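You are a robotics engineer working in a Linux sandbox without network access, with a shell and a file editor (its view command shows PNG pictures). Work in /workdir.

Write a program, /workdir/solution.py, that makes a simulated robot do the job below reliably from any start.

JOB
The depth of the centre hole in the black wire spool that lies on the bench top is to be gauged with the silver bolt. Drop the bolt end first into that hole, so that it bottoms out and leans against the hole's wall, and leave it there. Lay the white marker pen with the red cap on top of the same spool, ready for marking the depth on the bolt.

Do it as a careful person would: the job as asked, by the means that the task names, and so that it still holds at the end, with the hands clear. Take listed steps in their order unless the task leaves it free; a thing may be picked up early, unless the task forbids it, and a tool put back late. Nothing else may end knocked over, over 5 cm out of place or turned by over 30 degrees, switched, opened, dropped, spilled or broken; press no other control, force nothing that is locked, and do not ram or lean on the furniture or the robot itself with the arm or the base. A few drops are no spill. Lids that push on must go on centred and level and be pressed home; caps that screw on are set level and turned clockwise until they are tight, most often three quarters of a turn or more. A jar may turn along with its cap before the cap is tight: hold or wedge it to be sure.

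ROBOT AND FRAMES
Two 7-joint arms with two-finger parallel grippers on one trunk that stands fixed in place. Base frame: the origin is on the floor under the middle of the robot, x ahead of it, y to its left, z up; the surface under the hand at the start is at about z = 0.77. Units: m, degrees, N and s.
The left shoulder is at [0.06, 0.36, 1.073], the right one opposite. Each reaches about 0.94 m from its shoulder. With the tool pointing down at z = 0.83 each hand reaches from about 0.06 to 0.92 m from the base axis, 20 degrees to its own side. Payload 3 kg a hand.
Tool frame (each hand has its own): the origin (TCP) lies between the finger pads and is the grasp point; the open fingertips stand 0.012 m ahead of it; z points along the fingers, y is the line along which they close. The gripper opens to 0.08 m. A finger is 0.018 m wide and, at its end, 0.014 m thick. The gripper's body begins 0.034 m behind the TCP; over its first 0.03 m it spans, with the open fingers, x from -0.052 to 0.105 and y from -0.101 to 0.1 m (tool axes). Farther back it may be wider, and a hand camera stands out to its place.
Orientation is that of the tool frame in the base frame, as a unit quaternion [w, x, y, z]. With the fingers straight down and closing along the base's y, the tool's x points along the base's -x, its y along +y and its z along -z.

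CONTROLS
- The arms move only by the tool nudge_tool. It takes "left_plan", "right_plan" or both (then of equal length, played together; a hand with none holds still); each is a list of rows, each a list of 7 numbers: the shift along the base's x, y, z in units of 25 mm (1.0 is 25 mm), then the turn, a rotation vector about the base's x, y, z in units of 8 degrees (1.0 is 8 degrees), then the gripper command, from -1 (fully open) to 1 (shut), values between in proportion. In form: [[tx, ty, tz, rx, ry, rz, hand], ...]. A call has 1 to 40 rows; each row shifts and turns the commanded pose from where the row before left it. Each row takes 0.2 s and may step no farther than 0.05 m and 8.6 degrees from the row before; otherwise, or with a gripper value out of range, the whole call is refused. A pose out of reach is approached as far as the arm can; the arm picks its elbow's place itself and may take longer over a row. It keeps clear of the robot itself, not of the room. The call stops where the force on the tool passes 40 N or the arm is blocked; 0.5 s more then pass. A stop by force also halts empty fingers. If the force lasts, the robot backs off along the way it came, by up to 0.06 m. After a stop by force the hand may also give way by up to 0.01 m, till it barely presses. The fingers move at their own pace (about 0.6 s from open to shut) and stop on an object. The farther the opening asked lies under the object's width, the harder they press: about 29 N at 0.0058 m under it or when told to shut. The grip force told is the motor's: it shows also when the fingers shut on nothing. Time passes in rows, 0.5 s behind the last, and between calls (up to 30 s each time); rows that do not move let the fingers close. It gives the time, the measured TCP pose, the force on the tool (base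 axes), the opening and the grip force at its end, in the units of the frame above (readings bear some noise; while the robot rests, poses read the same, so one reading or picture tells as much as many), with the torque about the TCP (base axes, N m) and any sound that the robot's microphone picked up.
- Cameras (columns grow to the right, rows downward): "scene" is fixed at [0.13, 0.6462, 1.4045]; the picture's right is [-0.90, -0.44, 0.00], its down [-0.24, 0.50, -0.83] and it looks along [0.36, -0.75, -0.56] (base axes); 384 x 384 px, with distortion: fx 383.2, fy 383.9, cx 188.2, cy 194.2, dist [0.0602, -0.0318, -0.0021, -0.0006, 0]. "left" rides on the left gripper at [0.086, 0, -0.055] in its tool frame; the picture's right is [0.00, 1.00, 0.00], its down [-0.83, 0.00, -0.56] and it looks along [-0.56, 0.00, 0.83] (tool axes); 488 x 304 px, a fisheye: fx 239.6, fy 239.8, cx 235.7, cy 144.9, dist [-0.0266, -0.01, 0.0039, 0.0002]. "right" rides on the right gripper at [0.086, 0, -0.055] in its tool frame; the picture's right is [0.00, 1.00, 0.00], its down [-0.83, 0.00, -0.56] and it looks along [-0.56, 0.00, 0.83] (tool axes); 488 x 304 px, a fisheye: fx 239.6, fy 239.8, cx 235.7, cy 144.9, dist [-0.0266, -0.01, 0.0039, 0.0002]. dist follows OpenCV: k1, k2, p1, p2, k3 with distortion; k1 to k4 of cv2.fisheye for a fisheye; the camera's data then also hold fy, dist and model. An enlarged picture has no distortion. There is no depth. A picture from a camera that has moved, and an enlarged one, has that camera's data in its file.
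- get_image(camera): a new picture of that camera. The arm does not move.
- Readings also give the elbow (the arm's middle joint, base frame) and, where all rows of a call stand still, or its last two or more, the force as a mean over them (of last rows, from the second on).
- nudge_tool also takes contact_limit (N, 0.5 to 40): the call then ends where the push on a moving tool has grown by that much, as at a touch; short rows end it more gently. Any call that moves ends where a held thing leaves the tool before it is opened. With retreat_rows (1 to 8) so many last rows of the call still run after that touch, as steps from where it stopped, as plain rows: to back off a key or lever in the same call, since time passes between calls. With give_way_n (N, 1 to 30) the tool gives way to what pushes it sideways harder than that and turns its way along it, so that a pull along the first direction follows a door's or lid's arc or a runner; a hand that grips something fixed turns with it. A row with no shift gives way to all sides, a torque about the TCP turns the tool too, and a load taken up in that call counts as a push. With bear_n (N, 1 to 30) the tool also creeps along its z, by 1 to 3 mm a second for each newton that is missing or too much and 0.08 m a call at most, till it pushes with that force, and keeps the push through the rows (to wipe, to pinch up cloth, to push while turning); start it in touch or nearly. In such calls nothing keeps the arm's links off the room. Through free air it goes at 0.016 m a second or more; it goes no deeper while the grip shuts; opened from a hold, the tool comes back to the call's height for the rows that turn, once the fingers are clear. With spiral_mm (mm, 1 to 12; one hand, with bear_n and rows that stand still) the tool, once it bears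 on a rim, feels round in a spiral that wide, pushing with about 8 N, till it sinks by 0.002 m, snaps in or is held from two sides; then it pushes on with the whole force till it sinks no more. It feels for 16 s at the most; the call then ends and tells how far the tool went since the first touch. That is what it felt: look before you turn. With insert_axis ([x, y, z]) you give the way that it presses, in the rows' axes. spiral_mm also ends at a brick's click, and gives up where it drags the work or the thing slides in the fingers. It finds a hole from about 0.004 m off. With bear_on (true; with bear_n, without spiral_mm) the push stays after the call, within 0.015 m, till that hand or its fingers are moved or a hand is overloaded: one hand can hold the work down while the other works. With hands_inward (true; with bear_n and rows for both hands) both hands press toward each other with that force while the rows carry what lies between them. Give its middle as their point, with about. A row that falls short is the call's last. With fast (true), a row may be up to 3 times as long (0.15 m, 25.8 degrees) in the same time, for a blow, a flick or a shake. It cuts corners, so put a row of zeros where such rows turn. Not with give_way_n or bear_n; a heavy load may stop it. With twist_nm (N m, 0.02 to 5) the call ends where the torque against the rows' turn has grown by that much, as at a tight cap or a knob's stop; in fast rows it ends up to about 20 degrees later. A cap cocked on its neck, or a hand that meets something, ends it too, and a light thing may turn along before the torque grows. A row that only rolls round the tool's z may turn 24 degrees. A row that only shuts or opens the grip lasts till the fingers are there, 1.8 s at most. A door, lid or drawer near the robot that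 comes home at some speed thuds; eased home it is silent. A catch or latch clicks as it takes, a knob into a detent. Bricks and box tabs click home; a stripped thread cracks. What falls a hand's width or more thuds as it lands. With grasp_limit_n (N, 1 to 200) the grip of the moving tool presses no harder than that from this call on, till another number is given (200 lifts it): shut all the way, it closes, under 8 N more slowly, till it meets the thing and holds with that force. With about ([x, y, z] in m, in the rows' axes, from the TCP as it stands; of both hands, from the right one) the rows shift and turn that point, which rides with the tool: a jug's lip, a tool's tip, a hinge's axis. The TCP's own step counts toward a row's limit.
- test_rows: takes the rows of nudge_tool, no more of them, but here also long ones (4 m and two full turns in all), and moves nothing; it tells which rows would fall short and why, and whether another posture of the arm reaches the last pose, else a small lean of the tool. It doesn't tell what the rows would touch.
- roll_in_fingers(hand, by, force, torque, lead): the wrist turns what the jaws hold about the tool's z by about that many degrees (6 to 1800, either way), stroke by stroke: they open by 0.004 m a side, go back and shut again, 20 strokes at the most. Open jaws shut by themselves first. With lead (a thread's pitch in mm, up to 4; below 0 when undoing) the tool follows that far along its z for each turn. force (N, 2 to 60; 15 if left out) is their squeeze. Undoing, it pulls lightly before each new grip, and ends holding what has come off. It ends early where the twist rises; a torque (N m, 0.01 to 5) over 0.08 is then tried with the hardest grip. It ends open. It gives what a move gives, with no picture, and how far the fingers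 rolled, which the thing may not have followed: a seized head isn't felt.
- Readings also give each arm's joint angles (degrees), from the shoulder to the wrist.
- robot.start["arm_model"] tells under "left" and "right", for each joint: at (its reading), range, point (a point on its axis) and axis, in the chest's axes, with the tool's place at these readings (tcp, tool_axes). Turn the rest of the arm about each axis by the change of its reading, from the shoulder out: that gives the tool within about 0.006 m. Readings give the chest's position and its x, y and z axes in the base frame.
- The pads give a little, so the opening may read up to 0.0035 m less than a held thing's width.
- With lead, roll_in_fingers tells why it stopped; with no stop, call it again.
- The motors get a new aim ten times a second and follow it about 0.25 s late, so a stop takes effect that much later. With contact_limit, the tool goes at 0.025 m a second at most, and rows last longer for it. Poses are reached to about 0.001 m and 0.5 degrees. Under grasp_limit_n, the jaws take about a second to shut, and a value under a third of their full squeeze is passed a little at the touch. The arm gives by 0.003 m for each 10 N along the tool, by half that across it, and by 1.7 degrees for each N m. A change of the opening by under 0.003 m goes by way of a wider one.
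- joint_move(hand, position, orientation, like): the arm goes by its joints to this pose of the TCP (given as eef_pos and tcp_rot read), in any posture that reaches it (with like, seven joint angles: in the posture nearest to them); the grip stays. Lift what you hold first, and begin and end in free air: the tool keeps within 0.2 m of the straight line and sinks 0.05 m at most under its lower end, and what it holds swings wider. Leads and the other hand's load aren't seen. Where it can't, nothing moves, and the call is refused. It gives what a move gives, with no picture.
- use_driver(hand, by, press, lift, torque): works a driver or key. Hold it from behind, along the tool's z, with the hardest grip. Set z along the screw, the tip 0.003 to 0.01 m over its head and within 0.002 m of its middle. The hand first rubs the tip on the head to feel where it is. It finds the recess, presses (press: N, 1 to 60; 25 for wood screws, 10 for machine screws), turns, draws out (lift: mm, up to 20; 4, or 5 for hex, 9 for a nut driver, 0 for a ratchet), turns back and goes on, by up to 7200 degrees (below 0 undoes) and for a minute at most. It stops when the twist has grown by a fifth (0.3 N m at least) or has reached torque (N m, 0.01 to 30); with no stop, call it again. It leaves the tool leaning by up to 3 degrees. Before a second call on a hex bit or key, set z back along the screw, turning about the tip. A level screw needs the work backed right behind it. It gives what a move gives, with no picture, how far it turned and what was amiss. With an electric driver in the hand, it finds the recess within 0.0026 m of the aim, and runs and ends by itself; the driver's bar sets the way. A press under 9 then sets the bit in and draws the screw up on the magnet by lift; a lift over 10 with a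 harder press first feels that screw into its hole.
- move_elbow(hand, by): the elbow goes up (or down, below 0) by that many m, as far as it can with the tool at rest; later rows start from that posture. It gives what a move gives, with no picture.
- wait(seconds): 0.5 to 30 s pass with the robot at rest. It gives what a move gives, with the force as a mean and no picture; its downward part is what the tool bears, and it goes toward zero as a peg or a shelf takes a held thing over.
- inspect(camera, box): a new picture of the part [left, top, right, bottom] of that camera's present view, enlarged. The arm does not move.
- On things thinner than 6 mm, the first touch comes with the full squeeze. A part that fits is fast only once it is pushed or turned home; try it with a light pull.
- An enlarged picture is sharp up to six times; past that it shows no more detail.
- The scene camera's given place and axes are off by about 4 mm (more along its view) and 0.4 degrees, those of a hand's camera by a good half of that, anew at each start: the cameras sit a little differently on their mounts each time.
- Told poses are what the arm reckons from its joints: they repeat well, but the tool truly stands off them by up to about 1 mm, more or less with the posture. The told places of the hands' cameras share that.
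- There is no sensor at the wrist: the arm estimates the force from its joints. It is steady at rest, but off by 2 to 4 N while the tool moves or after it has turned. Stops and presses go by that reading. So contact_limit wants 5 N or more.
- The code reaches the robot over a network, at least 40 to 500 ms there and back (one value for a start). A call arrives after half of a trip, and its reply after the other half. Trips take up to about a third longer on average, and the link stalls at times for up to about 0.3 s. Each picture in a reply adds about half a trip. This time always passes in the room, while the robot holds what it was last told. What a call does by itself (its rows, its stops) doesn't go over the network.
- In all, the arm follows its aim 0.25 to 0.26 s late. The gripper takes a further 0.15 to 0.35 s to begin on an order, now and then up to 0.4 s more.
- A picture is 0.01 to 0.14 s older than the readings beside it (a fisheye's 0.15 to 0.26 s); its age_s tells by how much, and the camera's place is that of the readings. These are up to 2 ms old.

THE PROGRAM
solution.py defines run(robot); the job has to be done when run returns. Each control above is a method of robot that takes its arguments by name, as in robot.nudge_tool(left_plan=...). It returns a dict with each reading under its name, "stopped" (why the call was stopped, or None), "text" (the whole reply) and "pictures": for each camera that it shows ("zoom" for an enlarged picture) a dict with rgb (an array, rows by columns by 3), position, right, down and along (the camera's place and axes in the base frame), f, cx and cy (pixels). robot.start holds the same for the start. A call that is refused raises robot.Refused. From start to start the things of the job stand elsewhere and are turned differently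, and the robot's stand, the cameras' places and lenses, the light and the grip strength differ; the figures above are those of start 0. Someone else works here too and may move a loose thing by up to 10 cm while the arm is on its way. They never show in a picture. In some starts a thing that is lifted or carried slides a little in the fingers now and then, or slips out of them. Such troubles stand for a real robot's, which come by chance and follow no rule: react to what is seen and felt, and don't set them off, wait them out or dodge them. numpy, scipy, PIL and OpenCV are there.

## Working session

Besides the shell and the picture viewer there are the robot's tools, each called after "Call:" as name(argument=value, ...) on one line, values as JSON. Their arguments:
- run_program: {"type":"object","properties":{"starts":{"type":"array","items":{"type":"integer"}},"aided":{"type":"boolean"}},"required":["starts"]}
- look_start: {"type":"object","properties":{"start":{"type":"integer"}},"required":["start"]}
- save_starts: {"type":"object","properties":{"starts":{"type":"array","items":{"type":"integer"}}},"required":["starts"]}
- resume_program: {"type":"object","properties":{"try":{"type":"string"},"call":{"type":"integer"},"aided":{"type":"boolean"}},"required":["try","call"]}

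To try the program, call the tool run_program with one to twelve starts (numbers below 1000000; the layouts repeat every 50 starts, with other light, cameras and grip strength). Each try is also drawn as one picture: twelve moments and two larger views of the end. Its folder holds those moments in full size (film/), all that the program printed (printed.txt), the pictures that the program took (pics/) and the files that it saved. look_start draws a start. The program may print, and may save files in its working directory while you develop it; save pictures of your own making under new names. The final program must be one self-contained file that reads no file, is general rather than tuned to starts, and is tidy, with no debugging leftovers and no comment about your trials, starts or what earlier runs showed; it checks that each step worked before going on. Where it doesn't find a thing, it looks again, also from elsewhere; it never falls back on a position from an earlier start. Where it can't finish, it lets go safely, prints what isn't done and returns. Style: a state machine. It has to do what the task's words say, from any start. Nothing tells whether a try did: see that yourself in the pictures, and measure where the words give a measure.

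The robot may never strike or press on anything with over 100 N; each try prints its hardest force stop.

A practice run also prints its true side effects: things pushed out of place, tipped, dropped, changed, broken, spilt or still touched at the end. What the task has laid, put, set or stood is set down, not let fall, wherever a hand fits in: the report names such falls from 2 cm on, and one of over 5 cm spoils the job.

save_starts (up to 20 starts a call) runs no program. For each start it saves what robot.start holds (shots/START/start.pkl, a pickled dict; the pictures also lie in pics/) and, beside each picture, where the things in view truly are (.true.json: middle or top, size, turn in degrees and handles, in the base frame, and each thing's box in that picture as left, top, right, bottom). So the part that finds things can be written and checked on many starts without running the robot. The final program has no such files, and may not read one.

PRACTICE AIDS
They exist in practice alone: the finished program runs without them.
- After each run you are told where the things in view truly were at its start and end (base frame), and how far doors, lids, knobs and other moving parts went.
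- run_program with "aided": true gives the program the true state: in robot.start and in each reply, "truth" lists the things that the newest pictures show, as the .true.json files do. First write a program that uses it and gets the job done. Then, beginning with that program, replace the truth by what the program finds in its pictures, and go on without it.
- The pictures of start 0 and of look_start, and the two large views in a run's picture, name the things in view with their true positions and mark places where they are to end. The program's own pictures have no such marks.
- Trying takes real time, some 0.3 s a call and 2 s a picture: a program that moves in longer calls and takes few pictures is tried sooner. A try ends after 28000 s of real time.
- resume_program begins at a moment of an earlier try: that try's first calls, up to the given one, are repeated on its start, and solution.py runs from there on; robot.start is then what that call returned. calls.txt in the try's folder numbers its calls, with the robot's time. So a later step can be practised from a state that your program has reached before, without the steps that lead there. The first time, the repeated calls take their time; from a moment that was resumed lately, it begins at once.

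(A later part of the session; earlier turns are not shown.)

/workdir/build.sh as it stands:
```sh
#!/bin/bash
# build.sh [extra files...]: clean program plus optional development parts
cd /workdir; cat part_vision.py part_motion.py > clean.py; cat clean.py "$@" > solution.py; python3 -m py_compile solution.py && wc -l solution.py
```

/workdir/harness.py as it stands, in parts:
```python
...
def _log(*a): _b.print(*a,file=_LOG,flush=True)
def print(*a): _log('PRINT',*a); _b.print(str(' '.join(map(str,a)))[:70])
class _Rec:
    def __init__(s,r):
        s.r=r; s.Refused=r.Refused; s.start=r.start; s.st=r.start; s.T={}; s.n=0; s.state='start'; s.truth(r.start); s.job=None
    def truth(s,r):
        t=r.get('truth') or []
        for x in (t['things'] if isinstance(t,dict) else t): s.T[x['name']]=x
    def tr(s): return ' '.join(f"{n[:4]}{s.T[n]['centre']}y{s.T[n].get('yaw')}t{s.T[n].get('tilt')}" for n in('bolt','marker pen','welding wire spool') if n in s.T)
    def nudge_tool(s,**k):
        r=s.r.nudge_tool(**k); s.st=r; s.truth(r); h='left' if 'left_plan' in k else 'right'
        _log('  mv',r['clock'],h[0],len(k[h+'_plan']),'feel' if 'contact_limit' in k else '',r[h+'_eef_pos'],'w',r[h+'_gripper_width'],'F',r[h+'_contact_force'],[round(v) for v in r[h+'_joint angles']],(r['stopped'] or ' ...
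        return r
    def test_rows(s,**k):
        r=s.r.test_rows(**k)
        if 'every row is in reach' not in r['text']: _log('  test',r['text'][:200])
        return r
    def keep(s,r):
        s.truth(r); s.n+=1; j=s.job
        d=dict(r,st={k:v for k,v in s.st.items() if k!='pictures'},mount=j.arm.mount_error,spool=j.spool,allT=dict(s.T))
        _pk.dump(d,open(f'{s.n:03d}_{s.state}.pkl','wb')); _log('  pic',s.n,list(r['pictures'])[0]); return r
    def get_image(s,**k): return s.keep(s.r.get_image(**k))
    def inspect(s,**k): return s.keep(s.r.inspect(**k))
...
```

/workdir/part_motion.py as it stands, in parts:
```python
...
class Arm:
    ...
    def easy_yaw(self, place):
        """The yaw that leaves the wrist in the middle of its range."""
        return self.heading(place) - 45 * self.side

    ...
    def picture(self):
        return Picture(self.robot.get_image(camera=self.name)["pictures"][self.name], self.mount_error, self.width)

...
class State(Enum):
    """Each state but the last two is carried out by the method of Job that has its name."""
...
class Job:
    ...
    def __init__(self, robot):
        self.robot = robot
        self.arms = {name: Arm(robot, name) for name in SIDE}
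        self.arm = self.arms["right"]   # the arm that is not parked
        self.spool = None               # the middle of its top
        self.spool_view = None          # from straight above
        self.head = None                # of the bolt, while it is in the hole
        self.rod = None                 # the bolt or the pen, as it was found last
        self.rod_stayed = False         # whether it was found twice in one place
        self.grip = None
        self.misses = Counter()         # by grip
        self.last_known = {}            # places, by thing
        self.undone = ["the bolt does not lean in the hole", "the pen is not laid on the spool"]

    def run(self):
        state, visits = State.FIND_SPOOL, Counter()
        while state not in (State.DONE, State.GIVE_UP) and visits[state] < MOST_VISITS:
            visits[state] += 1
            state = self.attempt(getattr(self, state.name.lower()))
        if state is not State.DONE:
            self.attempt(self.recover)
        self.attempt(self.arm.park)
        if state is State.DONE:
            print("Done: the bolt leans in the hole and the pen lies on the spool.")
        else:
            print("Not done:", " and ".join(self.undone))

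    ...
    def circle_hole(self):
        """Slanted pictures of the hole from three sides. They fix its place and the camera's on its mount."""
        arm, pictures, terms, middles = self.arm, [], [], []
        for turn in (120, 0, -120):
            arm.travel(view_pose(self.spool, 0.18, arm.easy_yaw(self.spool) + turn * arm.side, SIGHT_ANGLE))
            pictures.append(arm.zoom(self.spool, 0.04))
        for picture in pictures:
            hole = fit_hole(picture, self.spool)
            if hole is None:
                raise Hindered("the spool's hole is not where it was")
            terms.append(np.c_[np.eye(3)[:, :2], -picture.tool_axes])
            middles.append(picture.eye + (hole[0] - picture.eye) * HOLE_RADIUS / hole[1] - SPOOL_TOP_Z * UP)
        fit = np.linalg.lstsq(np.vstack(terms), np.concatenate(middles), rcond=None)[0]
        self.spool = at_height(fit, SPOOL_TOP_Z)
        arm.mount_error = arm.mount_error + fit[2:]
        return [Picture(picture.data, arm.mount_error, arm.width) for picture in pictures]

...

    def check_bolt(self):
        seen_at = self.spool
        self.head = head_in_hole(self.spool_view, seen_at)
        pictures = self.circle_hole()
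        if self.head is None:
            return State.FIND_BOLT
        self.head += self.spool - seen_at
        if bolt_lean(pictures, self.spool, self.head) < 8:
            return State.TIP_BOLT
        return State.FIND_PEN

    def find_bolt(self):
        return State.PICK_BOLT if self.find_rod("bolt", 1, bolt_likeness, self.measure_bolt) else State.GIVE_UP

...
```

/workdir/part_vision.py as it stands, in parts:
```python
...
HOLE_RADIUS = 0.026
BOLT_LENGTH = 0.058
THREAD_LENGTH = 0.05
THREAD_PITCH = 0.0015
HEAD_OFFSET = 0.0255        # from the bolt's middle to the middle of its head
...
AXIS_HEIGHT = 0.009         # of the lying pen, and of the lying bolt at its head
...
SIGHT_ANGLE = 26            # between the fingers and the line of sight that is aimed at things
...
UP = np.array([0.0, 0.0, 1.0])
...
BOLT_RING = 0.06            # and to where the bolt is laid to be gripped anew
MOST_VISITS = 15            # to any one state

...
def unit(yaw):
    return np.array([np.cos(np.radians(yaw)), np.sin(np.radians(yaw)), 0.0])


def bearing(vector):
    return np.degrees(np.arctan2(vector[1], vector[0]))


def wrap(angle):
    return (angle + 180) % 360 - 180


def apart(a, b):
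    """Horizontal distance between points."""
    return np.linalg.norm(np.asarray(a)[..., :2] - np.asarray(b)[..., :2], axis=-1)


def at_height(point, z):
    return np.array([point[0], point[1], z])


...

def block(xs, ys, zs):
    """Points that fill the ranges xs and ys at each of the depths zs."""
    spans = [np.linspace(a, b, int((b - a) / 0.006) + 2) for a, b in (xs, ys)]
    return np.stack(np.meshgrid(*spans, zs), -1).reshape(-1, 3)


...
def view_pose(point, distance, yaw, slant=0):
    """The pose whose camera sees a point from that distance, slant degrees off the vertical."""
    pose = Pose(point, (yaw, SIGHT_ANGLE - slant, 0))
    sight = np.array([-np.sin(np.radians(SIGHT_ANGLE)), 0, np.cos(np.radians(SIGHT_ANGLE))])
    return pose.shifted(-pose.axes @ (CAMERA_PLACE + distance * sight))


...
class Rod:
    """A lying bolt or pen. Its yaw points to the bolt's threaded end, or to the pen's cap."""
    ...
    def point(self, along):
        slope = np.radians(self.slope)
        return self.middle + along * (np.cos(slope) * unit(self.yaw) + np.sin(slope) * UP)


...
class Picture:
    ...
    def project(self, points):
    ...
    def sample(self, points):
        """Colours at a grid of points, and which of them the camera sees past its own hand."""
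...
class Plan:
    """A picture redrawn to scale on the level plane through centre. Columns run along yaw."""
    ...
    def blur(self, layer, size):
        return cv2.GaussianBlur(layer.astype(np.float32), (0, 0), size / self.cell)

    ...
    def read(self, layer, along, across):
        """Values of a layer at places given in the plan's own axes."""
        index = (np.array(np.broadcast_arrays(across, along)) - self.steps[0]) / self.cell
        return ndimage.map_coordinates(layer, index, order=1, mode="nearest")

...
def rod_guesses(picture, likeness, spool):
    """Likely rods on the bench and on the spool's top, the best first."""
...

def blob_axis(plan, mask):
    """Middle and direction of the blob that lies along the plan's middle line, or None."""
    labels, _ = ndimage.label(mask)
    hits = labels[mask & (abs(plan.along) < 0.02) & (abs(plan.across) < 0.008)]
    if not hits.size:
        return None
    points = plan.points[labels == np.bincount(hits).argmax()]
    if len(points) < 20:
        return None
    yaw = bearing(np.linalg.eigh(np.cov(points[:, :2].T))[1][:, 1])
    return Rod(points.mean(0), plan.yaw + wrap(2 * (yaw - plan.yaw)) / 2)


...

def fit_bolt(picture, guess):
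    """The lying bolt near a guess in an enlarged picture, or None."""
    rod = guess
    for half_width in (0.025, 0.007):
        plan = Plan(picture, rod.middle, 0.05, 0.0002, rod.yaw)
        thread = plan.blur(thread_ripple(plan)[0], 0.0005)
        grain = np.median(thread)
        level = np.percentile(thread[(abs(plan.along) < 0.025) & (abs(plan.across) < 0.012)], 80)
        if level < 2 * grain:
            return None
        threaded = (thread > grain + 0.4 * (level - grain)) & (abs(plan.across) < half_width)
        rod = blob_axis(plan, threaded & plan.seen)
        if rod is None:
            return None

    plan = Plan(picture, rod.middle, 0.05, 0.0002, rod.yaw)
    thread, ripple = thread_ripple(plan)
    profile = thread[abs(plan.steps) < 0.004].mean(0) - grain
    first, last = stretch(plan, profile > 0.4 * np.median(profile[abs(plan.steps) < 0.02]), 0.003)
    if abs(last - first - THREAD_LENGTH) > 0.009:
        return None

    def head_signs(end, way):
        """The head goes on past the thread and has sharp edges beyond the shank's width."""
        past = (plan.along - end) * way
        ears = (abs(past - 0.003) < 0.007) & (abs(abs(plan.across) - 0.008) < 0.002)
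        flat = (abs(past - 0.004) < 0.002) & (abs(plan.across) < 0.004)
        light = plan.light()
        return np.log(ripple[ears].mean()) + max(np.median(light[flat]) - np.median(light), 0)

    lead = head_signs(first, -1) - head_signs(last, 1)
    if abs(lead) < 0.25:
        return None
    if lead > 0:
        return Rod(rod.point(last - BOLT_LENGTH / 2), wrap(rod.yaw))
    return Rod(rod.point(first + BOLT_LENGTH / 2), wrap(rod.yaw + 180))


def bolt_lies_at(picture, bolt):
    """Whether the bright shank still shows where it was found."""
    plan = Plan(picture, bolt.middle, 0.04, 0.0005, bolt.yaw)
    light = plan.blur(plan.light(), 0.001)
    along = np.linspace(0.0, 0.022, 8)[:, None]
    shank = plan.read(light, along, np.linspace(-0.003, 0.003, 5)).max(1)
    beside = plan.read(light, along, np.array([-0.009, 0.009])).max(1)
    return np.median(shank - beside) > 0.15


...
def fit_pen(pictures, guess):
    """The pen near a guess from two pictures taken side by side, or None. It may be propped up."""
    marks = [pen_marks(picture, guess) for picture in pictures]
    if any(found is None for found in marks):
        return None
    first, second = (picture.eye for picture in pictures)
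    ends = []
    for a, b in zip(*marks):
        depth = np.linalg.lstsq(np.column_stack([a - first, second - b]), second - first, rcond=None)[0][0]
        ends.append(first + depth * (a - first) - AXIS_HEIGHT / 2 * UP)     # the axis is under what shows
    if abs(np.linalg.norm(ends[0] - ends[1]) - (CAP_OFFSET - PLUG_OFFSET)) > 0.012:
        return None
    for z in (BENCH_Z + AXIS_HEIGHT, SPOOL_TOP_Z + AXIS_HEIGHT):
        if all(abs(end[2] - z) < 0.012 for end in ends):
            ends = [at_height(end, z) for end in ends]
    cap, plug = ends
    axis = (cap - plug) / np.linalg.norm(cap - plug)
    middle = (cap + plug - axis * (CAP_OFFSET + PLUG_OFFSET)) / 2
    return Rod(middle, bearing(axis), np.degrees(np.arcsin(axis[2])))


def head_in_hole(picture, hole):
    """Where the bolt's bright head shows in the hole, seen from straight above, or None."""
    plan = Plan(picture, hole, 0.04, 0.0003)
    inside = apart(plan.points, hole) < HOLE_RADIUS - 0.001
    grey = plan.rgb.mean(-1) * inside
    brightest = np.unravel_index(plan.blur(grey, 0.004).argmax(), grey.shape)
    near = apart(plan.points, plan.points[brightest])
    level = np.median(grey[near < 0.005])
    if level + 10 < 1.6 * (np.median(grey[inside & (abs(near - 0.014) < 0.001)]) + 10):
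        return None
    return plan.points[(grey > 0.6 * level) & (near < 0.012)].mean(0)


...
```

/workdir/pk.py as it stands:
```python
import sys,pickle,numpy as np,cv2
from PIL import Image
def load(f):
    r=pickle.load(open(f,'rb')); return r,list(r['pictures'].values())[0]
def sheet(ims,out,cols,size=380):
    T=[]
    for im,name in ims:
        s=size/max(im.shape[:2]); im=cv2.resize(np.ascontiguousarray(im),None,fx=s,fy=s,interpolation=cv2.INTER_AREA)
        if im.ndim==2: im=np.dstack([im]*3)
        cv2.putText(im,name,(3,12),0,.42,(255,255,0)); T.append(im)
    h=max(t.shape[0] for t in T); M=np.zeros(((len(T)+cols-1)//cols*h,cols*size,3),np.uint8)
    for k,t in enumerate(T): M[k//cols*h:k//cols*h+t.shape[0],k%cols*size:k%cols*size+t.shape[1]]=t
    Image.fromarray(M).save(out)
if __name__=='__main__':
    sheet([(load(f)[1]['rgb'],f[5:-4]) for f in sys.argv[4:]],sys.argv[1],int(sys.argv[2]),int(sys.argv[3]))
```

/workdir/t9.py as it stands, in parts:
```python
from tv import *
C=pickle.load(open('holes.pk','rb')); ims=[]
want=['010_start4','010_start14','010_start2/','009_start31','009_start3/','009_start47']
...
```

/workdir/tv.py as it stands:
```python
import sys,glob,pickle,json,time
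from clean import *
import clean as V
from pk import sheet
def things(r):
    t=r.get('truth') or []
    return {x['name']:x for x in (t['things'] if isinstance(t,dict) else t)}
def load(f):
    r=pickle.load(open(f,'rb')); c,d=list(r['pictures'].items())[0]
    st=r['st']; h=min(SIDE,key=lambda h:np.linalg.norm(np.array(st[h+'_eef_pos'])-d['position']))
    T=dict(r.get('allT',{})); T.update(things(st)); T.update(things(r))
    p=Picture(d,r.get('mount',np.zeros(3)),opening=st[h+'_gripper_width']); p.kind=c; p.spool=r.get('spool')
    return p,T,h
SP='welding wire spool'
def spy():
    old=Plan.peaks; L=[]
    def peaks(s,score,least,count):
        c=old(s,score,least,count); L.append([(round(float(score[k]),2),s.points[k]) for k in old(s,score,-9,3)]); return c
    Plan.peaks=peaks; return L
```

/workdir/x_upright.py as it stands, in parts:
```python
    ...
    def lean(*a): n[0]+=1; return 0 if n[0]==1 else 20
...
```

View /workdir/m1.png

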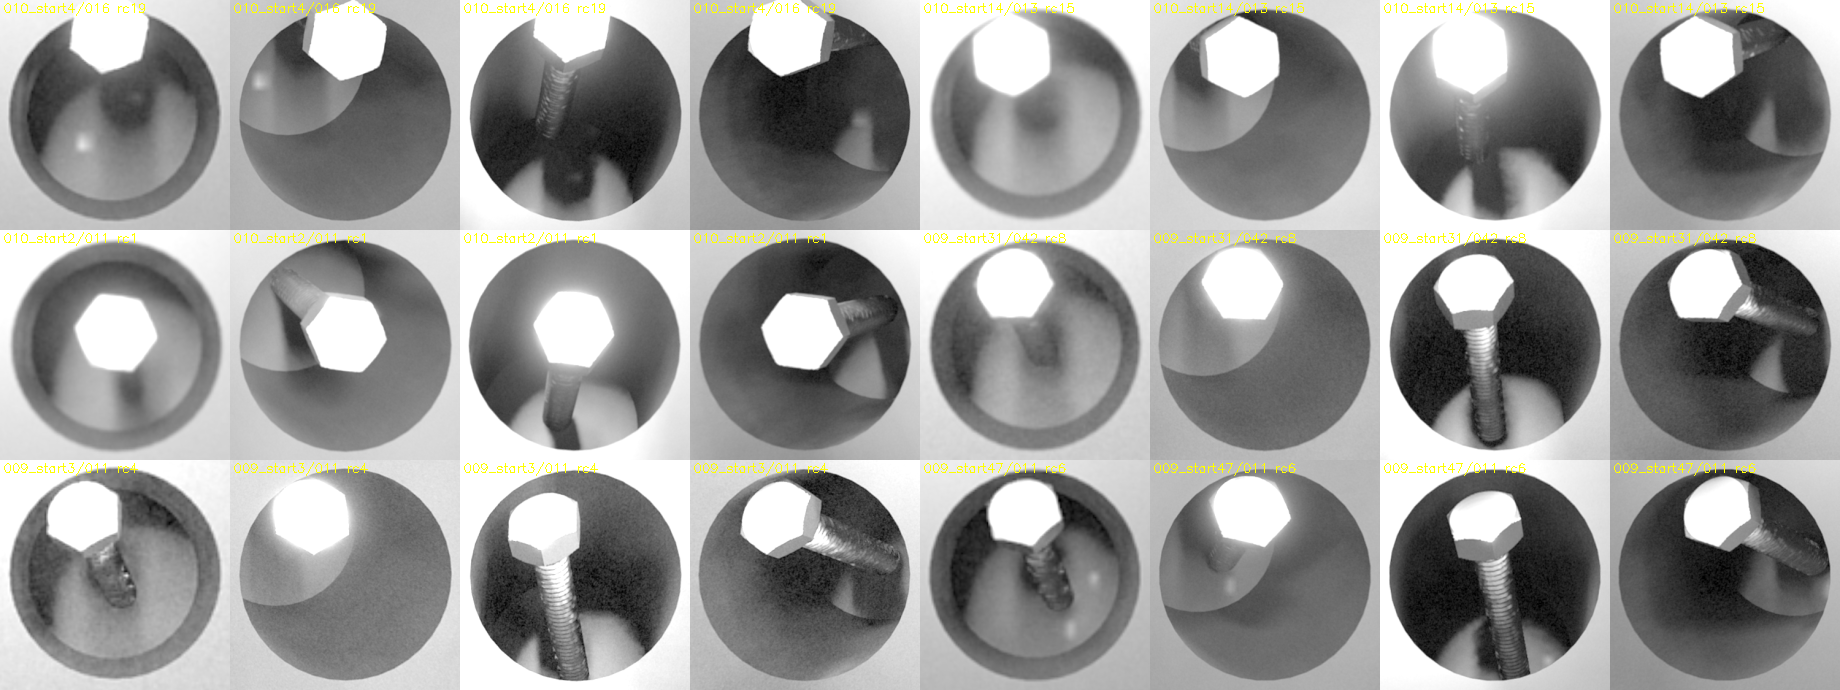

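```bash
cd /workdir && cat > t10.py <<'EOF'
from tv import *
from multiprocessing import Pool
N=int(sys.argv[1]); HOP=int(sys.argv[2]); K=int(sys.argv[3]); S0=float(sys.argv[4])
def thread_strength(picture, starts, axes):
    steps = np.arange(N+HOP*(K-1)) * THREAD_PITCH / 4
    rgb, _ = picture.sample(starts[:, None] + steps[:, None] * axes[:, None])
    light = np.lib.stride_tricks.sliding_window_view(np.log(rgb.mean(-1) + 10),N,axis=1)[:,::HOP]
    w=np.hanning(N+2)[1:-1]
    return abs((light - light.mean(-1, keepdims=True)) @ (w/w.sum() * 1j ** np.arange(N))).min(-1)
def fit(P,S):
    spots=block((-.021,.021),(-.021,.021),(0,)); g=np.linspace(-.021,.021,15); spots=np.stack(np.meshgrid(g,g,[0]),-1).reshape(-1,3)
    spots=spots[apart(spots,(0,0))<.0215]+S
    feet=np.repeat(spots-.052*UP,len(spots),0); tops=np.tile(spots-.02*UP,(len(spots),1))
    ax=tops-feet; ax/=np.linalg.norm(ax,axis=1,keepdims=True)
    sc=np.array([thread_strength(p,feet+S0*ax,ax) for p in P[1:]]); tot=sc.sum(0); i=tot.argmax(); lean=np.degrees(np.arccos(ax[:,2]))
    return tot[i],lean[i],sc[:,i].max()
def head(P,S):
    pl=[Plan(p,S+.002*UP,.04,.0003) for p in P]; plan=pl[0]
    inside=apart(plan.points,S)<HOLE_RADIUS-.002
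    L=np.min([q.light()-np.median(q.light()[inside]) for q in pl],0)
    b=ndimage.minimum_filter(plan.blur(L,.001),21)*(apart(plan.points,S)<.02)
    return b.max()
def one(c):
    n,P,S,rc,z,t=c; return n,rc,z,fit(P,S),head(P,S)
C=pickle.load(open('holes.pk','rb')); t0=time.time()
with Pool() as pool: R=pool.map(one,C)
print(time.time()-t0)
kind=lambda n,rc,z:'empty' if rc>30 else 'max' if z<.796 else 'upright' if n.startswith('010') else 'lean'
for k in('empty','upright','lean','max'):
    print(k,' '.join(f'{f[0]*1e3:.0f}/{f[1]:.0f}/{h:.1f}' for n,rc,z,f,h in R if kind(n,rc,z)==k))
EOF
nproc; python3 t10.py 16 16 3 .02; python3 t10.py 24 12 4 .017
```

```text
2
24.558324337005615
empty 59/17/0.0 79/43/0.0 61/43/0.0 53/43/0.1 57/27/0.1 50/36/0.1 67/29/0.0 39/31/0.0 37/25/0.0 35/34/0.0 34/49/0.0 90/28/0.0 71/25/0.0 70/38/0.0 65/26/0.0 60/15/0.0 43/33/0.0 46/32/0.0 29/39/0.0 56/38/0.0 84/33/0.0 81/48/0.0 93/40/0.0 82/36/0.0 65/44/0.0 56/32/0.0 40/28/0.0 33/37/0.0 48/16/0.0 52/36/0.0 83/31/0.0 43/48/0.1
upright 45/21/1.6 89/42/1.8 88/5/1.9 71/38/1.3 105/46/1.8 74/37/2.0
lean 228/25/1.9 88/26/2.0 151/30/1.9 146/25/1.9 239/25/2.0 156/31/2.1 157/32/1.7 120/31/2.0 85/34/1.8 145/25/1.7 194/31/1.7 172/25/1.9 121/16/1.8 149/22/2.2 158/29/1.9 98/30/2.1 160/28/1.7 216/36/1.8
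max 558/46/0.0 521/49/0.0 378/39/0.0 239/43/0.0 262/43/0.0 606/48/0.0 672/48/0.0 275/49/0.0 265/48/0.0 507/49/0.0 379/41/0.0 554/50/0.0 437/49/0.0
29.11784791946411
empty 38/23/0.0 57/43/0.0 47/34/0.0 38/43/0.1 42/30/0.1 39/48/0.1 48/27/0.0 25/37/0.0 28/26/0.0 26/37/0.0 26/36/0.0 67/41/0.0 44/22/0.0 44/21/0.0 45/42/0.0 44/21/0.0 32/39/0.0 32/45/0.0 22/31/0.0 41/38/0.0 53/36/0.0 61/31/0.0 68/40/0.0 58/41/0.0 44/44/0.0 45/34/0.0 32/37/0.0 27/38/0.0 34/16/0.0 39/37/0.0 63/12/0.0 30/17/0.1
upright 32/25/1.6 49/36/1.8 55/19/1.9 48/31/1.3 79/23/1.8 38/37/2.0
lean 205/29/1.9 77/26/2.0 148/30/1.9 123/25/1.9 215/27/2.0 110/31/2.1 147/29/1.7 105/26/2.0 66/19/1.8 137/17/1.7 173/29/1.7 140/23/1.9 117/21/1.8 110/23/2.2 142/26/1.9 69/29/2.1 168/31/1.7 191/36/1.8
max 559/46/0.0 492/49/0.0 335/43/0.0 214/43/0.0 237/43/0.0 598/48/0.0 660/51/0.0 271/49/0.0 251/48/0.0 452/46/0.0 359/50/0.0 514/50/0.0 428/49/0.0
```

```bash
cd /workdir && python3 - <<'EOF'
s=open('t10.py').read()
s=s.replace("    rgb, _ = picture.sample(","    picture.data=dict(picture.data,rgb=cv2.GaussianBlur(picture.data['rgb'].astype(np.float32),(0,0),float(sys.argv[5])))\n    rgb, _ = picture.sample(")
s=s.replace("np.log(rgb.mean(-1) + 10)","np.log(rgb.mean(-1) + float(sys.argv[6]))")
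s=s.replace("tot=sc.sum(0)","sc/=np.median(sc,1)[:,None]; tot=sc.sum(0)")
s=s.replace("{f[0]*1e3:.0f}/{f[1]:.0f}/{h:.1f}","{f[0]:.0f}/{f[1]:.0f}")
open('t10.py','w').write(s)
EOF
python3 t10.py 24 12 4 .017 1 40;  python3 t10.py 24 12 4 .02 .7 40
```

```text
31.844396591186523
empty 15/39 14/44 15/41 15/52 14/37 15/43 17/45 17/32 15/37 19/34 18/43 16/31 17/41 16/39 15/39 17/43 16/46 16/47 18/40 18/36 16/47 15/43 18/40 15/44 16/44 15/39 17/43 19/38 16/25 20/46 15/44 14/42
upright 32/39 83/49 38/25 42/43 32/31 32/46
lean 116/31 58/26 69/30 62/29 108/27 41/30 79/29 56/30 54/27 48/43 67/29 63/32 61/21 67/22 109/30 56/31 107/27 51/36
max 338/46 340/44 359/43 161/43 176/43 403/48 360/48 321/49 357/46 420/44 304/50 248/46 396/46
29.646493434906006
empty 13/46 11/47 12/25 11/51 16/34 11/50 14/52 13/38 15/48 15/46 15/43 12/37 14/47 14/43 13/50 12/49 14/44 11/46 18/21 15/44 13/48 13/34 14/43 13/47 12/45 12/39 14/43 12/36 13/39 15/36 14/48 11/43
upright 26/33 65/34 31/19 31/26 25/19 31/43
lean 86/29 55/30 53/30 69/25 94/29 34/27 61/27 52/30 43/26 28/17 51/26 54/31 48/21 46/21 92/26 49/37 86/29 37/34
max 237/44 243/46 299/43 103/43 122/47 283/43 224/46 246/46 258/48 314/48 221/41 187/50 301/46
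```

```bash
cd /workdir && cat > t10.py <<'EOF'
from tv import *
from multiprocessing import Pool
N=int(sys.argv[1]); S0=float(sys.argv[2]); S1=float(sys.argv[3]); S2=float(sys.argv[4]); W=float(sys.argv[5])
def thread_strength(picture, starts, axes):
    grey=picture.data['rgb'].mean(-1).astype(np.float32)
    ripple=np.sign(cv2.GaussianBlur(grey,(0,0),S1)-cv2.GaussianBlur(grey,(0,0),S2))
    steps = np.arange(N) / 4
    across=np.cross(axes,starts-picture.eye); across/=np.linalg.norm(across,axis=1,keepdims=True)
    px=picture.project(starts[:, None] + THREAD_PITCH*steps[:, None] * axes[:, None])
    side=picture.project(starts+W*across)[:,None]-px[:,:1]
    v=np.mean([cv2.remap(ripple,(px+k*side).astype(np.float32),None,cv2.INTER_LINEAR) for k in(-1,-.5,0,.5,1)],0)
    waves=np.exp(2j*np.pi*np.outer(steps,np.linspace(.94,1.06,5)))
    return abs(v@waves).max(1)/N
def fit(P,S):
    g=np.linspace(-.021,.021,15); spots=np.stack(np.meshgrid(g,g,[0]),-1).reshape(-1,3)
    spots=spots[apart(spots,(0,0))<.0215]+S
    feet=np.repeat(spots-.052*UP,len(spots),0); tops=np.tile(spots-.02*UP,(len(spots),1))
    ax=tops-feet; ax/=np.linalg.norm(ax,axis=1,keepdims=True)
    ok=apart(feet+.05*ax,S)<.021; feet=feet[ok]; ax=ax[ok]
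    sc=np.array([thread_strength(p,feet+S0*ax,ax) for p in P[1:]]); tot=np.sqrt((sc**2).sum(0)); i=tot.argmax(); lean=np.degrees(np.arccos(ax[:,2]))
    return tot[i],lean[i],tot[lean<6].max(),tot[lean>13].max()
def one(c):
    n,P,S,rc,z,t=c; return n,rc,z,fit(P,S)
C=pickle.load(open('holes.pk','rb')); t0=time.time()
with Pool() as pool: R=pool.map(one,C)
print(time.time()-t0)
kind=lambda n,rc,z:'empty' if rc>30 else 'max' if z<.796 else 'upright' if n.startswith('010') else 'lean'
for k in('empty','upright','lean','max'):
    print(k,' '.join(f'{f[0]*100:.0f}'+(f'/{f[1]:.0f}({f[2]*100:.0f},{f[3]*100:.0f})' if k!='empty' else '') for n,rc,z,f in R if kind(n,rc,z)==k))
EOF
python3 t10.py 64 .018 .7 2 .0012; python3 t10.py 64 .015 1 2.5 .0012
```

```text
25.03559422492981
empty 21 20 19 19 19 19 19 21 19 20 18 19 19 21 19 20 20 20 19 20 23 20 20 20 21 20 22 19 20 19 20 21
upright 18/41(13,18) 21/37(11,21) 24/12(18,23) 22/34(11,22) 20/37(12,20) 19/39(13,19)
lean 48/34(11,48) 36/29(12,36) 56/25(13,56) 44/26(12,44) 40/27(13,40) 49/27(13,49) 53/23(15,53) 47/23(12,47) 36/12(13,32) 31/19(12,31) 50/23(12,50) 52/29(11,52) 47/21(14,47) 40/23(12,40) 52/27(12,52) 38/26(13,38) 53/31(14,53) 53/32(14,53)
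max 79/44(12,79) 72/43(13,72) 60/52(12,60) 62/43(16,62) 64/43(16,64) 80/46(12,80) 78/46(12,78) 72/43(11,72) 78/43(12,78) 81/46(13,81) 81/45(14,81) 75/44(13,75) 73/43(12,73)
26.050355434417725
empty 20 20 19 21 19 22 19 19 19 21 20 19 20 21 21 18 20 20 19 21 22 19 20 20 21 19 21 20 21 18 19 19
upright 20/41(9,20) 20/34(10,20) 21/48(10,21) 21/31(9,21) 20/41(10,20) 20/36(10,20)
lean 47/34(9,47) 30/25(9,30) 56/25(10,56) 40/25(10,40) 41/21(10,41) 43/27(10,43) 51/23(11,51) 36/23(9,36) 26/17(10,26) 29/15(10,29) 47/21(10,47) 47/29(11,47) 46/21(10,46) 38/21(10,38) 51/27(9,51) 28/27(10,28) 53/31(11,53) 50/27(11,50)
max 78/44(11,78) 73/43(10,73) 63/43(9,63) 64/43(12,64) 65/43(10,65) 83/46(10,83) 78/46(10,78) 71/43(10,71) 73/43(9,73) 77/43(11,77) 81/45(10,81) 74/46(10,74) 74/43(12,74)
```

```bash
cd /workdir && python3 - <<'EOF'
s=open('part_vision.py').read()
s=s.replace('''def block(xs, ys, zs):
    """Points that fill the ranges xs and ys at each of the depths zs."""
    spans = [np.linspace(a, b, int((b - a) / 0.006) + 2) for a, b in (xs, ys)]''','''def block(xs, ys, zs, spacing=0.006):
    """Points that fill the ranges xs and ys at each of the depths zs."""
    spans = [np.linspace(a, b, int((b - a) / spacing) + 2) for a, b in (xs, ys)]''')
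s=s.replace('''def fit_bolt(''','''def thread_match(picture, starts, axes):
    """For each line in space, how well the picture along it keeps step with sixteen turns of thread."""
    grey = picture.data["rgb"].mean(-1).astype(np.float32)
    ripple = np.sign(cv2.GaussianBlur(grey, (0, 0), 0.8) - cv2.GaussianBlur(grey, (0, 0), 2.2))
    turns = np.arange(0, 16, 0.25)
    pixels = picture.project(starts[:, None] + THREAD_PITCH * turns[:, None] * axes[:, None])
    across = normalised(np.cross(axes, starts - picture.eye))
    aside = picture.project(starts + 0.0006 * across)[:, None] - pixels[:, :1]
    profiles = np.mean([cv2.remap(ripple, (pixels + lane * aside).astype(np.float32), None, cv2.INTER_LINEAR)
                        for lane in range(-2, 3)], 0)
    waves = np.exp(2j * np.pi * np.outer(turns, np.linspace(0.94, 1.06, 5)))
    return abs(profiles @ waves).max(1) / len(turns)


def fit_bolt(''')
s=s.replace('''def bearing(''','''def normalised(vectors):
    return vectors / np.linalg.norm(vectors, axis=-1, keepdims=True)


def bearing(''')
s=s.replace("axis = (cap - plug) / np.linalg.norm(cap - plug)","axis = normalised(cap - plug)")
s=s.replace('''    if abs(last - first - THREAD_LENGTH) > 0.009:
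        return None
''','''    match = thread_match(picture, rod.point(-0.012)[None], unit(rod.yaw)[None])[0]
    if abs(last - first - THREAD_LENGTH) > 0.009 or match < THREAD_MATCH:
        return None
''')
s=s.replace("MOST_VISITS = ","THREAD_MATCH = 0.3          # a picture's grain alone matches a thread by 0.2 or so\nMOST_VISITS = ")
a=s.index("def head_in_hole")
s=s[:a]+'''def bolt_at_hole(pictures, hole):
    """The bolt that slanted pictures from several sides show in the hole or across it, or None."""
    room = HOLE_RADIUS - 0.0045
    spots = hole + block((-room, room), (-room, room), (0,), 0.0033)
    spots = spots[apart(spots, hole) < room + 0.0005]
    feet, tops = np.repeat(spots - 0.052 * UP, len(spots), 0), np.tile(spots - 0.02 * UP, (len(spots), 1))
    axes = normalised(feet - tops)
    fits = apart(feet - THREAD_LENGTH * axes, hole) < room
    level = np.repeat([unit(yaw) for yaw in range(0, 180, 10)], len(spots), 0)
    middles = np.vstack([(feet - BOLT_LENGTH / 2 * axes)[fits], np.resize(spots + AXIS_HEIGHT * UP, level.shape)])
    axes = np.vstack([axes[fits], level])
    match = np.linalg.norm([thread_match(picture, middles - 0.012 * axes, axes) for picture in pictures], axis=0)
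    best = match.argmax()
    if match[best] > THREAD_MATCH:
        return Rod(middles[best], bearing(axes[best]), np.degrees(np.arcsin(axes[best, 2])))
    return None


def upright_head(pictures, hole):
    """Where a bolt's head shines level with the spool's top from all sides, or None."""
    plans = [Plan(picture, hole + 0.003 * UP, 0.04, 0.0003) for picture in pictures]
    radius = apart(plans[0].points, hole)
    light = np.min([plan.light() - np.median(plan.light()[radius < HOLE_RADIUS]) for plan in plans], 0)
    head = (ndimage.minimum_filter(light, 19) > 0.6) & (radius < HOLE_RADIUS - 0.004)
    return plans[0].points[head].mean(0) if head.any() else None
'''
open('part_vision.py','w').write(s)
s=open('part_motion.py').read()
a=s.index("    def check_bolt"); b=s.index("    def find_bolt")
s=s[:a]+'''    def check_bolt(self):
        pictures = self.circle_hole()
        bolt = bolt_at_hole(pictures, self.spool)
        self.bolt_leans = bolt is not None and -81 < bolt.slope < -30
        if self.bolt_leans:
            self.head = bolt.point(-HEAD_OFFSET)
            return State.FIND_PEN
        lies_across = bolt is not None and bolt.slope > -30
        self.head = None if lies_across else upright_head(pictures, self.spool)
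        return State.FIND_BOLT if self.head is None else State.TIP_BOLT

'''+s[b:]
s=s.replace('''        self.undone = ["the bolt does not lean in the hole", "the pen is not laid on the spool"]
''','''        self.bolt_leans = False
''').replace('''print("Not done:", " and ".join(self.undone))''','''print("Not done: the pen is not seen to lie on the spool"
                  + ("." if self.bolt_leans else ", nor the bolt to lean in the hole."))''')
s=s.replace("view_pose(self.spool, 0.18, arm.easy_yaw(self.spool) + turn * arm.side, SIGHT_ANGLE)","view_pose(self.spool, 0.16, arm.easy_yaw(self.spool) + turn * arm.side, slant=34)")
open('part_motion.py','w').write(s)
s=open('harness.py').read()
s=s.replace("class _Rec:","""_bah=bolt_at_hole
def bolt_at_hole(*a):
    r=_bah(*a)
    if r is not None: _log('LEAN',round(90+r.slope))
    return r
class _Rec:""")
open('harness.py','w').write(s)
EOF
./build.sh harness.py
cat > t11.py <<'EOF'
from tv import *
L=spy(); M=[]
old=V.thread_match
def tm(*a): r=old(*a); M.append(r[0]); return r
V.thread_match=tm
o='';o2=''
for pat in sys.argv[1:]:
  for f in sorted(glob.glob(f'runs/{pat}_*/*find_bolt.pkl')):
    p,T,h=load(f)
    if 'bolt' not in T: continue
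    c=np.array(T['bolt']['centre'])
    if p.kind!='zoom':
        L.clear(); g=rod_guesses(p,bolt_likeness,p.spool); A=sorted(L[0]+L[1],key=lambda x:-x[0])
        ok=[np.linalg.norm(q-c)<.02 for _,q in A]
        o+=f" {'T' if c[2]>.82 else ''}{A[ok.index(True)][0] if any(ok) else f[5:-14]}/{A[ok.index(False)][0]}"
    elif apart(p.eye,c)<.02:
        M.clear(); r=fit_bolt(p,Rod(at_height(c,.834 if c[2]>.82 else .779),round(T['bolt']['yaw'],-1))); o2+=f" {M[0]:.2f}" if r else f' FAIL{f}{M}'
print(o);print(o2)
EOF
python3 t11.py 008 009 010
```

```text
988 solution.py
 0.83/0.77 0.98/0.64 0.8/0.14 0.99/0.27 0.79/0.69 0.97/0.27 1.06/0.46 0.75/0.52 T0.46/0.41 1.04/0.23 T0.46/0.26 T0.77/0.2 T0.89/0.22 0.3/0.17 T0.41/0.78 T0.33/0.18 1.12/0.34 0.7/0.44 0.68/0.47 0.84/0.39 T0.62/0.48 1.21/0.19 0.76/0.23 0.55/0.43 0.68/0.51 0.46/0.59 0.73/0.34 0.74/0.62 T0.47/0.52 0.85/0.49 1.12/0.23 0.55/0.15 0.7/0.19 0.95/0.42 1.03/0.17 0.42/0.09 0.95/0.11 0.51/0.16 0.47/0.11 T0.4/0.68 T010_start11/045/0.66 0.84/0.2 1.13/0.42 1.09/0.65 0.82/0.18 0.76/0.45 0.71/0.62 1.13/0.46 0.97/0.2
 0.60 0.48 0.50 0.61 0.57 0.51 0.55 0.50 0.54 0.54 0.55 FAILruns/009_start21/019_find_bolt.pkl[np.float64(0.19937971797755438)] FAILruns/009_start21/027_find_bolt.pkl[np.float64(0.1439680040820395)] FAILruns/009_start28/007_find_bolt.pkl[np.float64(0.13092992445240753)] 0.32 0.43 0.33 0.50 0.48 0.44 0.44 0.37 0.45 FAILruns/009_start31/023_find_bolt.pkl[np.float64(0.2585620377870594)] FAILruns/009_start31/032_find_bolt.pkl[np.float64(0.4789515695886903)] 0.46 0.33 0.36 0.48 0.51 0.60 0.59 0.56 0.50 0.53 0.55 0.65 0.53 FAILruns/010_start11/041_find_bolt.pkl[] FAILruns/010_start14/007_find_bolt.pkl[np.float64(0.17690442618239513)] 0.61 0.49 0.54 0.42 0.41 0.46 0.35
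```

```bash
cd /workdir && cat > t9.py <<'EOF'
from tv import *
ims=[]
for f in sys.argv[1:]:
    p,T,h=load('runs/'+f+'_find_bolt.pkl'); t=T['bolt']; plan=Plan(p,np.array(t['centre']),.04,.00012,t['yaw']); ims.append((plan.rgb[abs(plan.steps)<.016].astype(np.uint8),f))
sheet(ims,'m1.png',2,660)
EOF
python3 t9.py 009_start21/019 009_start21/027 009_start28/007 009_start31/023 009_start31/032 010_start14/007
```

```text
(no output)
```

View /workdir/m1.png

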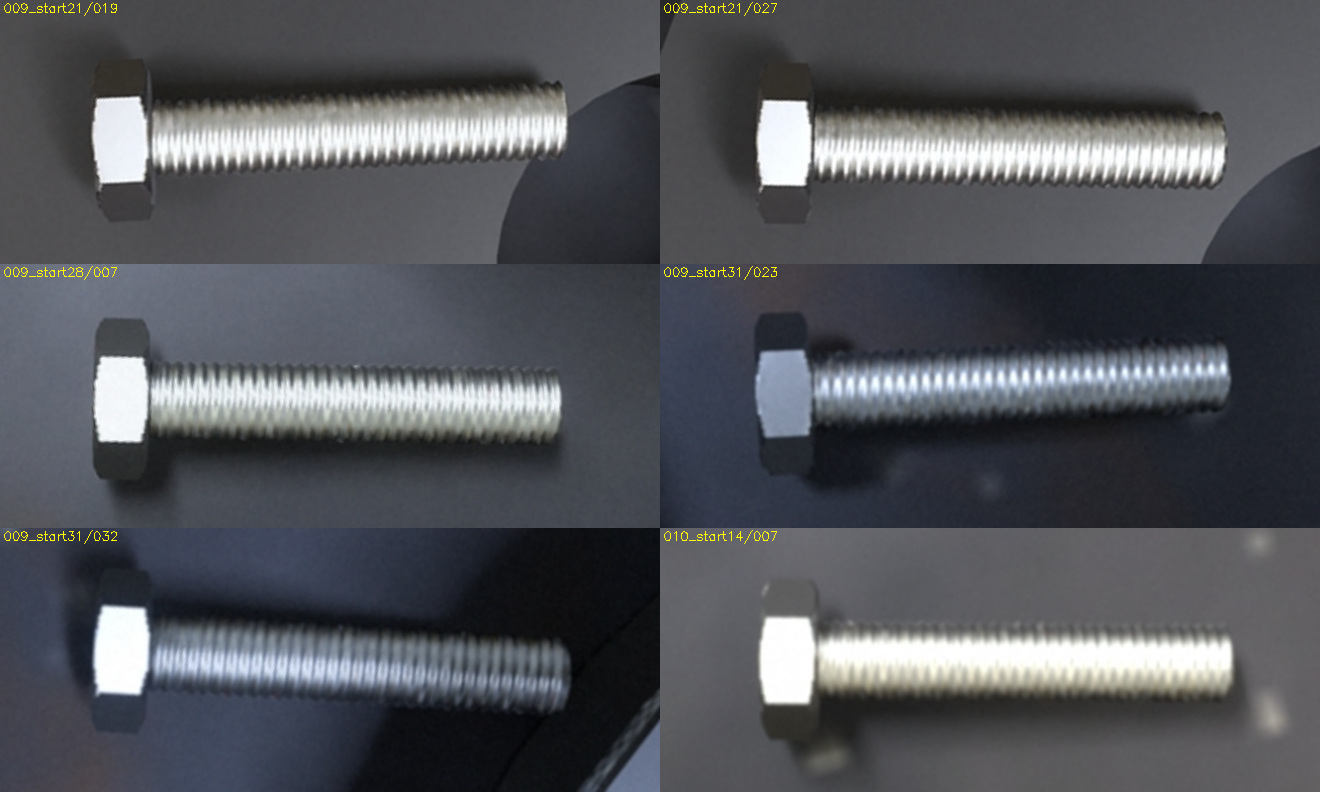

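```bash
cd /workdir && python3 - <<'EOF'
s=open('part_vision.py').read()
a=s.index("def blob_axis"); b=s.index("def thread_match")
s=s[:a]+s[b:]
a=s.index("def thread_match"); b=s.index("def fit_bolt"); tm=s[a:b]; c=s.index("def bolt_lies_at")
s=s[:a]+'''def fit_bolt(picture, guess):
    """The lying bolt near a guess in an enlarged picture, or None. It is known by its thread."""
    plan = Plan(picture, guess.middle, 0.05, 0.0002, guess.yaw)
    light = plan.light()
    ripple = np.sign(plan.blur(light, 0.0002) - plan.blur(light, 0.0006)) * plan.seen
    phase = 2 * np.pi * plan.along / THREAD_PITCH
    thread = np.hypot(*(ndimage.gaussian_filter(ripple * wave(phase), (1.5, 12)) for wave in (np.cos, np.sin)))
    thread = np.minimum(thread, 0.25)

    steps, fits = np.arange(-0.05, 0.05, 0.0004), []
    along, across = np.meshgrid(steps, steps)
    for turn in np.arange(-20, 21):
        cos, sin, _ = unit(turn)
        turned = along * cos - across * sin, along * sin + across * cos
        cover = cv2.blur(plan.read(thread, *turned), (125, 25), borderType=cv2.BORDER_CONSTANT)
        best = np.unravel_index(cover.argmax(), cover.shape)
        fits.append((cover[best], guess.yaw + turn, plan.place(turned[0][best], turned[1][best])))
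    cover, yaw, middle = max(fits, key=lambda fit: fit[0])

    def head_sign(bolt):
        """The head's upper face stands out from its slanting faces and from what is behind it."""
        def light_at(along, across):
            place = bolt.point(along - HEAD_OFFSET) + across * unit(bolt.yaw + 90)
            return np.median(Plan(picture, place, 0.0016, 0.0004).light())

        steps = [abs(light_at(0, 0) - light_at(*place)) for place in ((0, 0.007), (0, -0.007), (-0.008, 0))]
        return min(steps) + np.median(steps)

    bolts = [Rod(middle - (BOLT_LENGTH - THREAD_LENGTH) / 2 * unit(way), wrap(way)) for way in (yaw, yaw + 180)]
    signs = [head_sign(bolt) for bolt in bolts]
    DBG.append((cover, max(signs), min(signs)))
    if cover < 0.13 or np.ptp(signs) < 0.2:
        return None
    return bolts[np.argmax(signs)]


DBG = []
'''+s[c:]
a=s.index("def bolt_at_hole")
s=s[:a]+tm+s[a:]
open('part_vision.py','w').write(s)
EOF
./build.sh harness.py
cat > t11.py <<'EOF'
from tv import *
rng=np.random.default_rng(1); E=[];N=[];F=[]; t0=time.time()
for f in [g for pat in sys.argv[1:] for g in sorted(glob.glob(f'runs/{pat}_*/*find_bolt.pkl')+glob.glob(f'runs/{pat}_*/*boltview.pkl'))]:
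    p,T,h=load(f)
    if 'bolt' not in T or p.kind!='zoom': continue
    t=T['bolt']; c=np.array(t['centre'])
    if apart(p.eye,c)<.02:
        r=fit_bolt(p,Rod(at_height(c,.834 if c[2]>.82 else .779)+rng.uniform(-.012,.012)*unit(t['yaw'])+rng.uniform(-.005,.005)*unit(t['yaw']+90),t['yaw']+rng.uniform(-12,12)+180*rng.integers(2)))
        if r is None or abs(wrap(r.yaw-t['yaw']))>8: print('FAIL',f,np.round(DBG[-1],2),r); continue
        e=(r.point(-HEAD_OFFSET)-c+HEAD_OFFSET*unit(t['yaw']))*1e3; E.append([e@unit(t['yaw']),e@unit(t['yaw']+90),wrap(r.yaw-t['yaw']),*DBG[-1]]); F.append(f)
    elif apart(p.eye,c)>.1 and 'find_bolt' in f:
        ray=p.axes[2]+(244-p.data['cx'])/p.data['f']*p.axes[0]+(244-p.data['cy'])/p.data['f']*p.axes[1]
        for y in (rng.uniform(0,180,1) if 'start11' not in f else range(0,180,30)): fit_bolt(p,Rod(p.eye+ray*(.779-p.eye[2])/ray[2],y)); N.append(DBG[-1][0])
E=np.array(E); np.set_printoptions(suppress=True,precision=2,linewidth=200)
print(len(E),'along across yaw cover head tip',(time.time()-t0)/(len(E)+len(N))); print(np.percentile(E,[0,5,50,95,100],axis=0)); print('neg',len(N),np.sort(N)[-6:])
print([F[i][5:-14] for i in np.argsort(E[:,4]-E[:,5])[:4]],np.sort(E[:,4]-E[:,5])[:4])
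EOF
python3 t11.py 006 007 008 009 010
```

```text
956 solution.py
FAIL runs/010_start11/041_find_bolt.pkl [0.14 0.16 0.06] None
FAIL runs/010_start14/007_find_bolt.pkl [0.16 0.03 0.01] None
59 along across yaw cover head tip 0.23874248449619
[[-3.39 -1.78 -4.28  0.18  1.25  0.  ]
 [-3.01 -1.36 -3.66  0.2   1.73  0.02]
 [-0.26 -0.03  0.72  0.22  2.23  0.06]
 [ 1.58  1.98  2.9   0.24  2.85  0.39]
 [ 3.06  3.06  3.96  0.24  3.06  0.46]]
neg 45 [0.17 0.17 0.18 0.18 0.18 0.18]
['009_start31/038', '009_start28/018', '009_start29/015', '009_start31/007'] [1.2  1.39 1.47 1.57]
```

```bash
cd /workdir && python3 - <<'EOF'
s=open('part_vision.py').read()
s=s.replace('''    ripple = np.sign(plan.blur(light, 0.0002) - plan.blur(light, 0.0006)) * plan.seen
''','''    ripple = plan.blur(light, 0.0002) - plan.blur(light, 0.0006)
    ripple = np.tanh(ripple / (PAR[0] * np.median(abs(ripple)) + 1e-6)) * plan.seen
''').replace("(1.5, 12)","(PAR[1], PAR[2])").replace("np.minimum(thread, 0.25)","np.minimum(thread, PAR[3])/PAR[3]").replace("DBG = []","DBG = []; import os; PAR=eval(os.environ.get('PAR','8,1.5,12,.25'))")
open('part_vision.py','w').write(s)
EOF
./build.sh harness.py; for P in 8,1.5,12,.25 15,1,8,.25 15,1,8,.15; do echo $P; PAR=$P python3 t11.py 008 009 010; done
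```

```text
957 solution.py
8,1.5,12,.25
FAIL runs/010_start11/041_find_bolt.pkl [0.56 0.06 0.02] None
46 along across yaw cover head tip 0.2757103469345596
[[-3.06 -1.38 -5.01  0.59  1.24  0.01]
 [-2.69 -1.05 -3.03  0.72  1.6   0.02]
 [-0.49 -0.08  0.86  0.85  2.18  0.06]
 [ 0.66  1.34  3.13  0.94  2.9   0.41]
 [ 1.24  2.81  4.13  0.96  3.02  0.47]]
neg 45 [0.38 0.38 0.39 0.39 0.4  0.43]
['009_start31/038', '009_start28/018', '009_start29/015', '009_start31/007'] [1.17 1.38 1.46 1.64]
15,1,8,.25
FAIL runs/010_start11/041_find_bolt.pkl [0.48 0.07 0.02] None
46 along across yaw cover head tip 0.25804691524296014
[[-3.06 -1.4  -5.01  0.57  1.31  0.01]
 [-2.89 -0.99 -3.09  0.68  1.6   0.02]
 [-1.05 -0.23  0.9   0.83  2.19  0.06]
 [ 0.26  1.23  3.13  0.93  2.9   0.39]
 [ 0.61  2.8   4.15  0.95  2.99  0.48]]
neg 45 [0.34 0.36 0.36 0.36 0.37 0.4 ]
['009_start31/038', '009_start28/018', '009_start29/015', '010_start2/007'] [1.24 1.36 1.46 1.66]
15,1,8,.15
FAIL runs/010_start11/041_find_bolt.pkl [0.71 0.07 0.02] None
46 along across yaw cover head tip 0.25889257546309585
[[-3.46 -1.01 -5.01  0.71  1.32  0.01]
 [-3.32 -0.93 -3.22  0.83  1.64  0.02]
 [-1.54 -0.26  0.9   0.93  2.18  0.06]
 [ 0.19  1.27  3.13  0.98  2.89  0.51]
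 [ 0.67  2.81  4.15  0.98  2.97  0.77]]
neg 45 [0.56 0.58 0.59 0.59 0.59 0.64]
['009_start31/038', '009_start28/018', '009_start29/015', '010_start2/007'] [1.24 1.37 1.52 1.58]
```

```bash
cd /workdir && python3 - <<'EOF'
s=open('part_vision.py').read()
s=s.replace('''    DBG.append((cover, max(signs), min(signs)))
    if cover < 0.13 or''','''    lanes = middle - 0.012 * unit(yaw) + np.outer(np.linspace(-0.004, 0.004, 9), unit(yaw + 90))
    match = thread_match(picture, lanes, unit(yaw)[None]).max()
    DBG.append((match, max(signs), min(signs)))
    if match < THREAD_MATCH or''')
open('part_vision.py','w').write(s)
s=open('t11.py').read()
s=s.replace("E.append([e@unit(t['yaw']),e@unit(t['yaw']+90),wrap(r.yaw-t['yaw']),","k=t['tilt']<5; E.append([e@unit(t['yaw']),k*e@unit(t['yaw']+90),k*wrap(r.yaw-t['yaw']),")
open('t11.py','w').write(s)
EOF
./build.sh harness.py; for P in 8,1,8,.3 5,1,8,.35 ; do echo $P; PAR=$P python3 t11.py 008 009 010; done
```

```text
959 solution.py
8,1,8,.3
FAIL runs/010_start11/041_find_bolt.pkl [0.09 0.07 0.02] None
46 along across yaw cover head tip 0.2349668230329241
[[-2.95 -1.39 -0.04  0.34  1.28  0.01]
 [-2.63 -0.88  0.    0.36  1.6   0.02]
 [-0.92  0.    0.65  0.55  2.19  0.06]
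 [ 0.26  1.25  1.72  0.63  2.91  0.39]
 [ 0.44  2.8   2.32  0.63  3.02  0.48]]
neg 45 [0.13 0.13 0.14 0.14 0.14 0.14]
['009_start31/038', '009_start28/018', '009_start29/015', '009_start31/007'] [1.22 1.38 1.43 1.66]
5,1,8,.35
FAIL runs/010_start11/041_find_bolt.pkl [0.08 0.06 0.02] None
46 along across yaw cover head tip 0.19820485272250332
[[-2.66 -1.39 -0.04  0.34  1.28  0.01]
 [-2.49 -1.02  0.    0.36  1.6   0.02]
 [-0.92  0.    0.69  0.53  2.19  0.06]
 [ 0.26  1.07  1.82  0.63  2.89  0.4 ]
 [ 0.53  2.8   2.32  0.63  3.06  0.48]]
neg 45 [0.13 0.13 0.14 0.14 0.15 0.15]
['009_start31/038', '009_start28/018', '009_start29/015', '009_start31/007'] [1.22 1.38 1.43 1.66]
```

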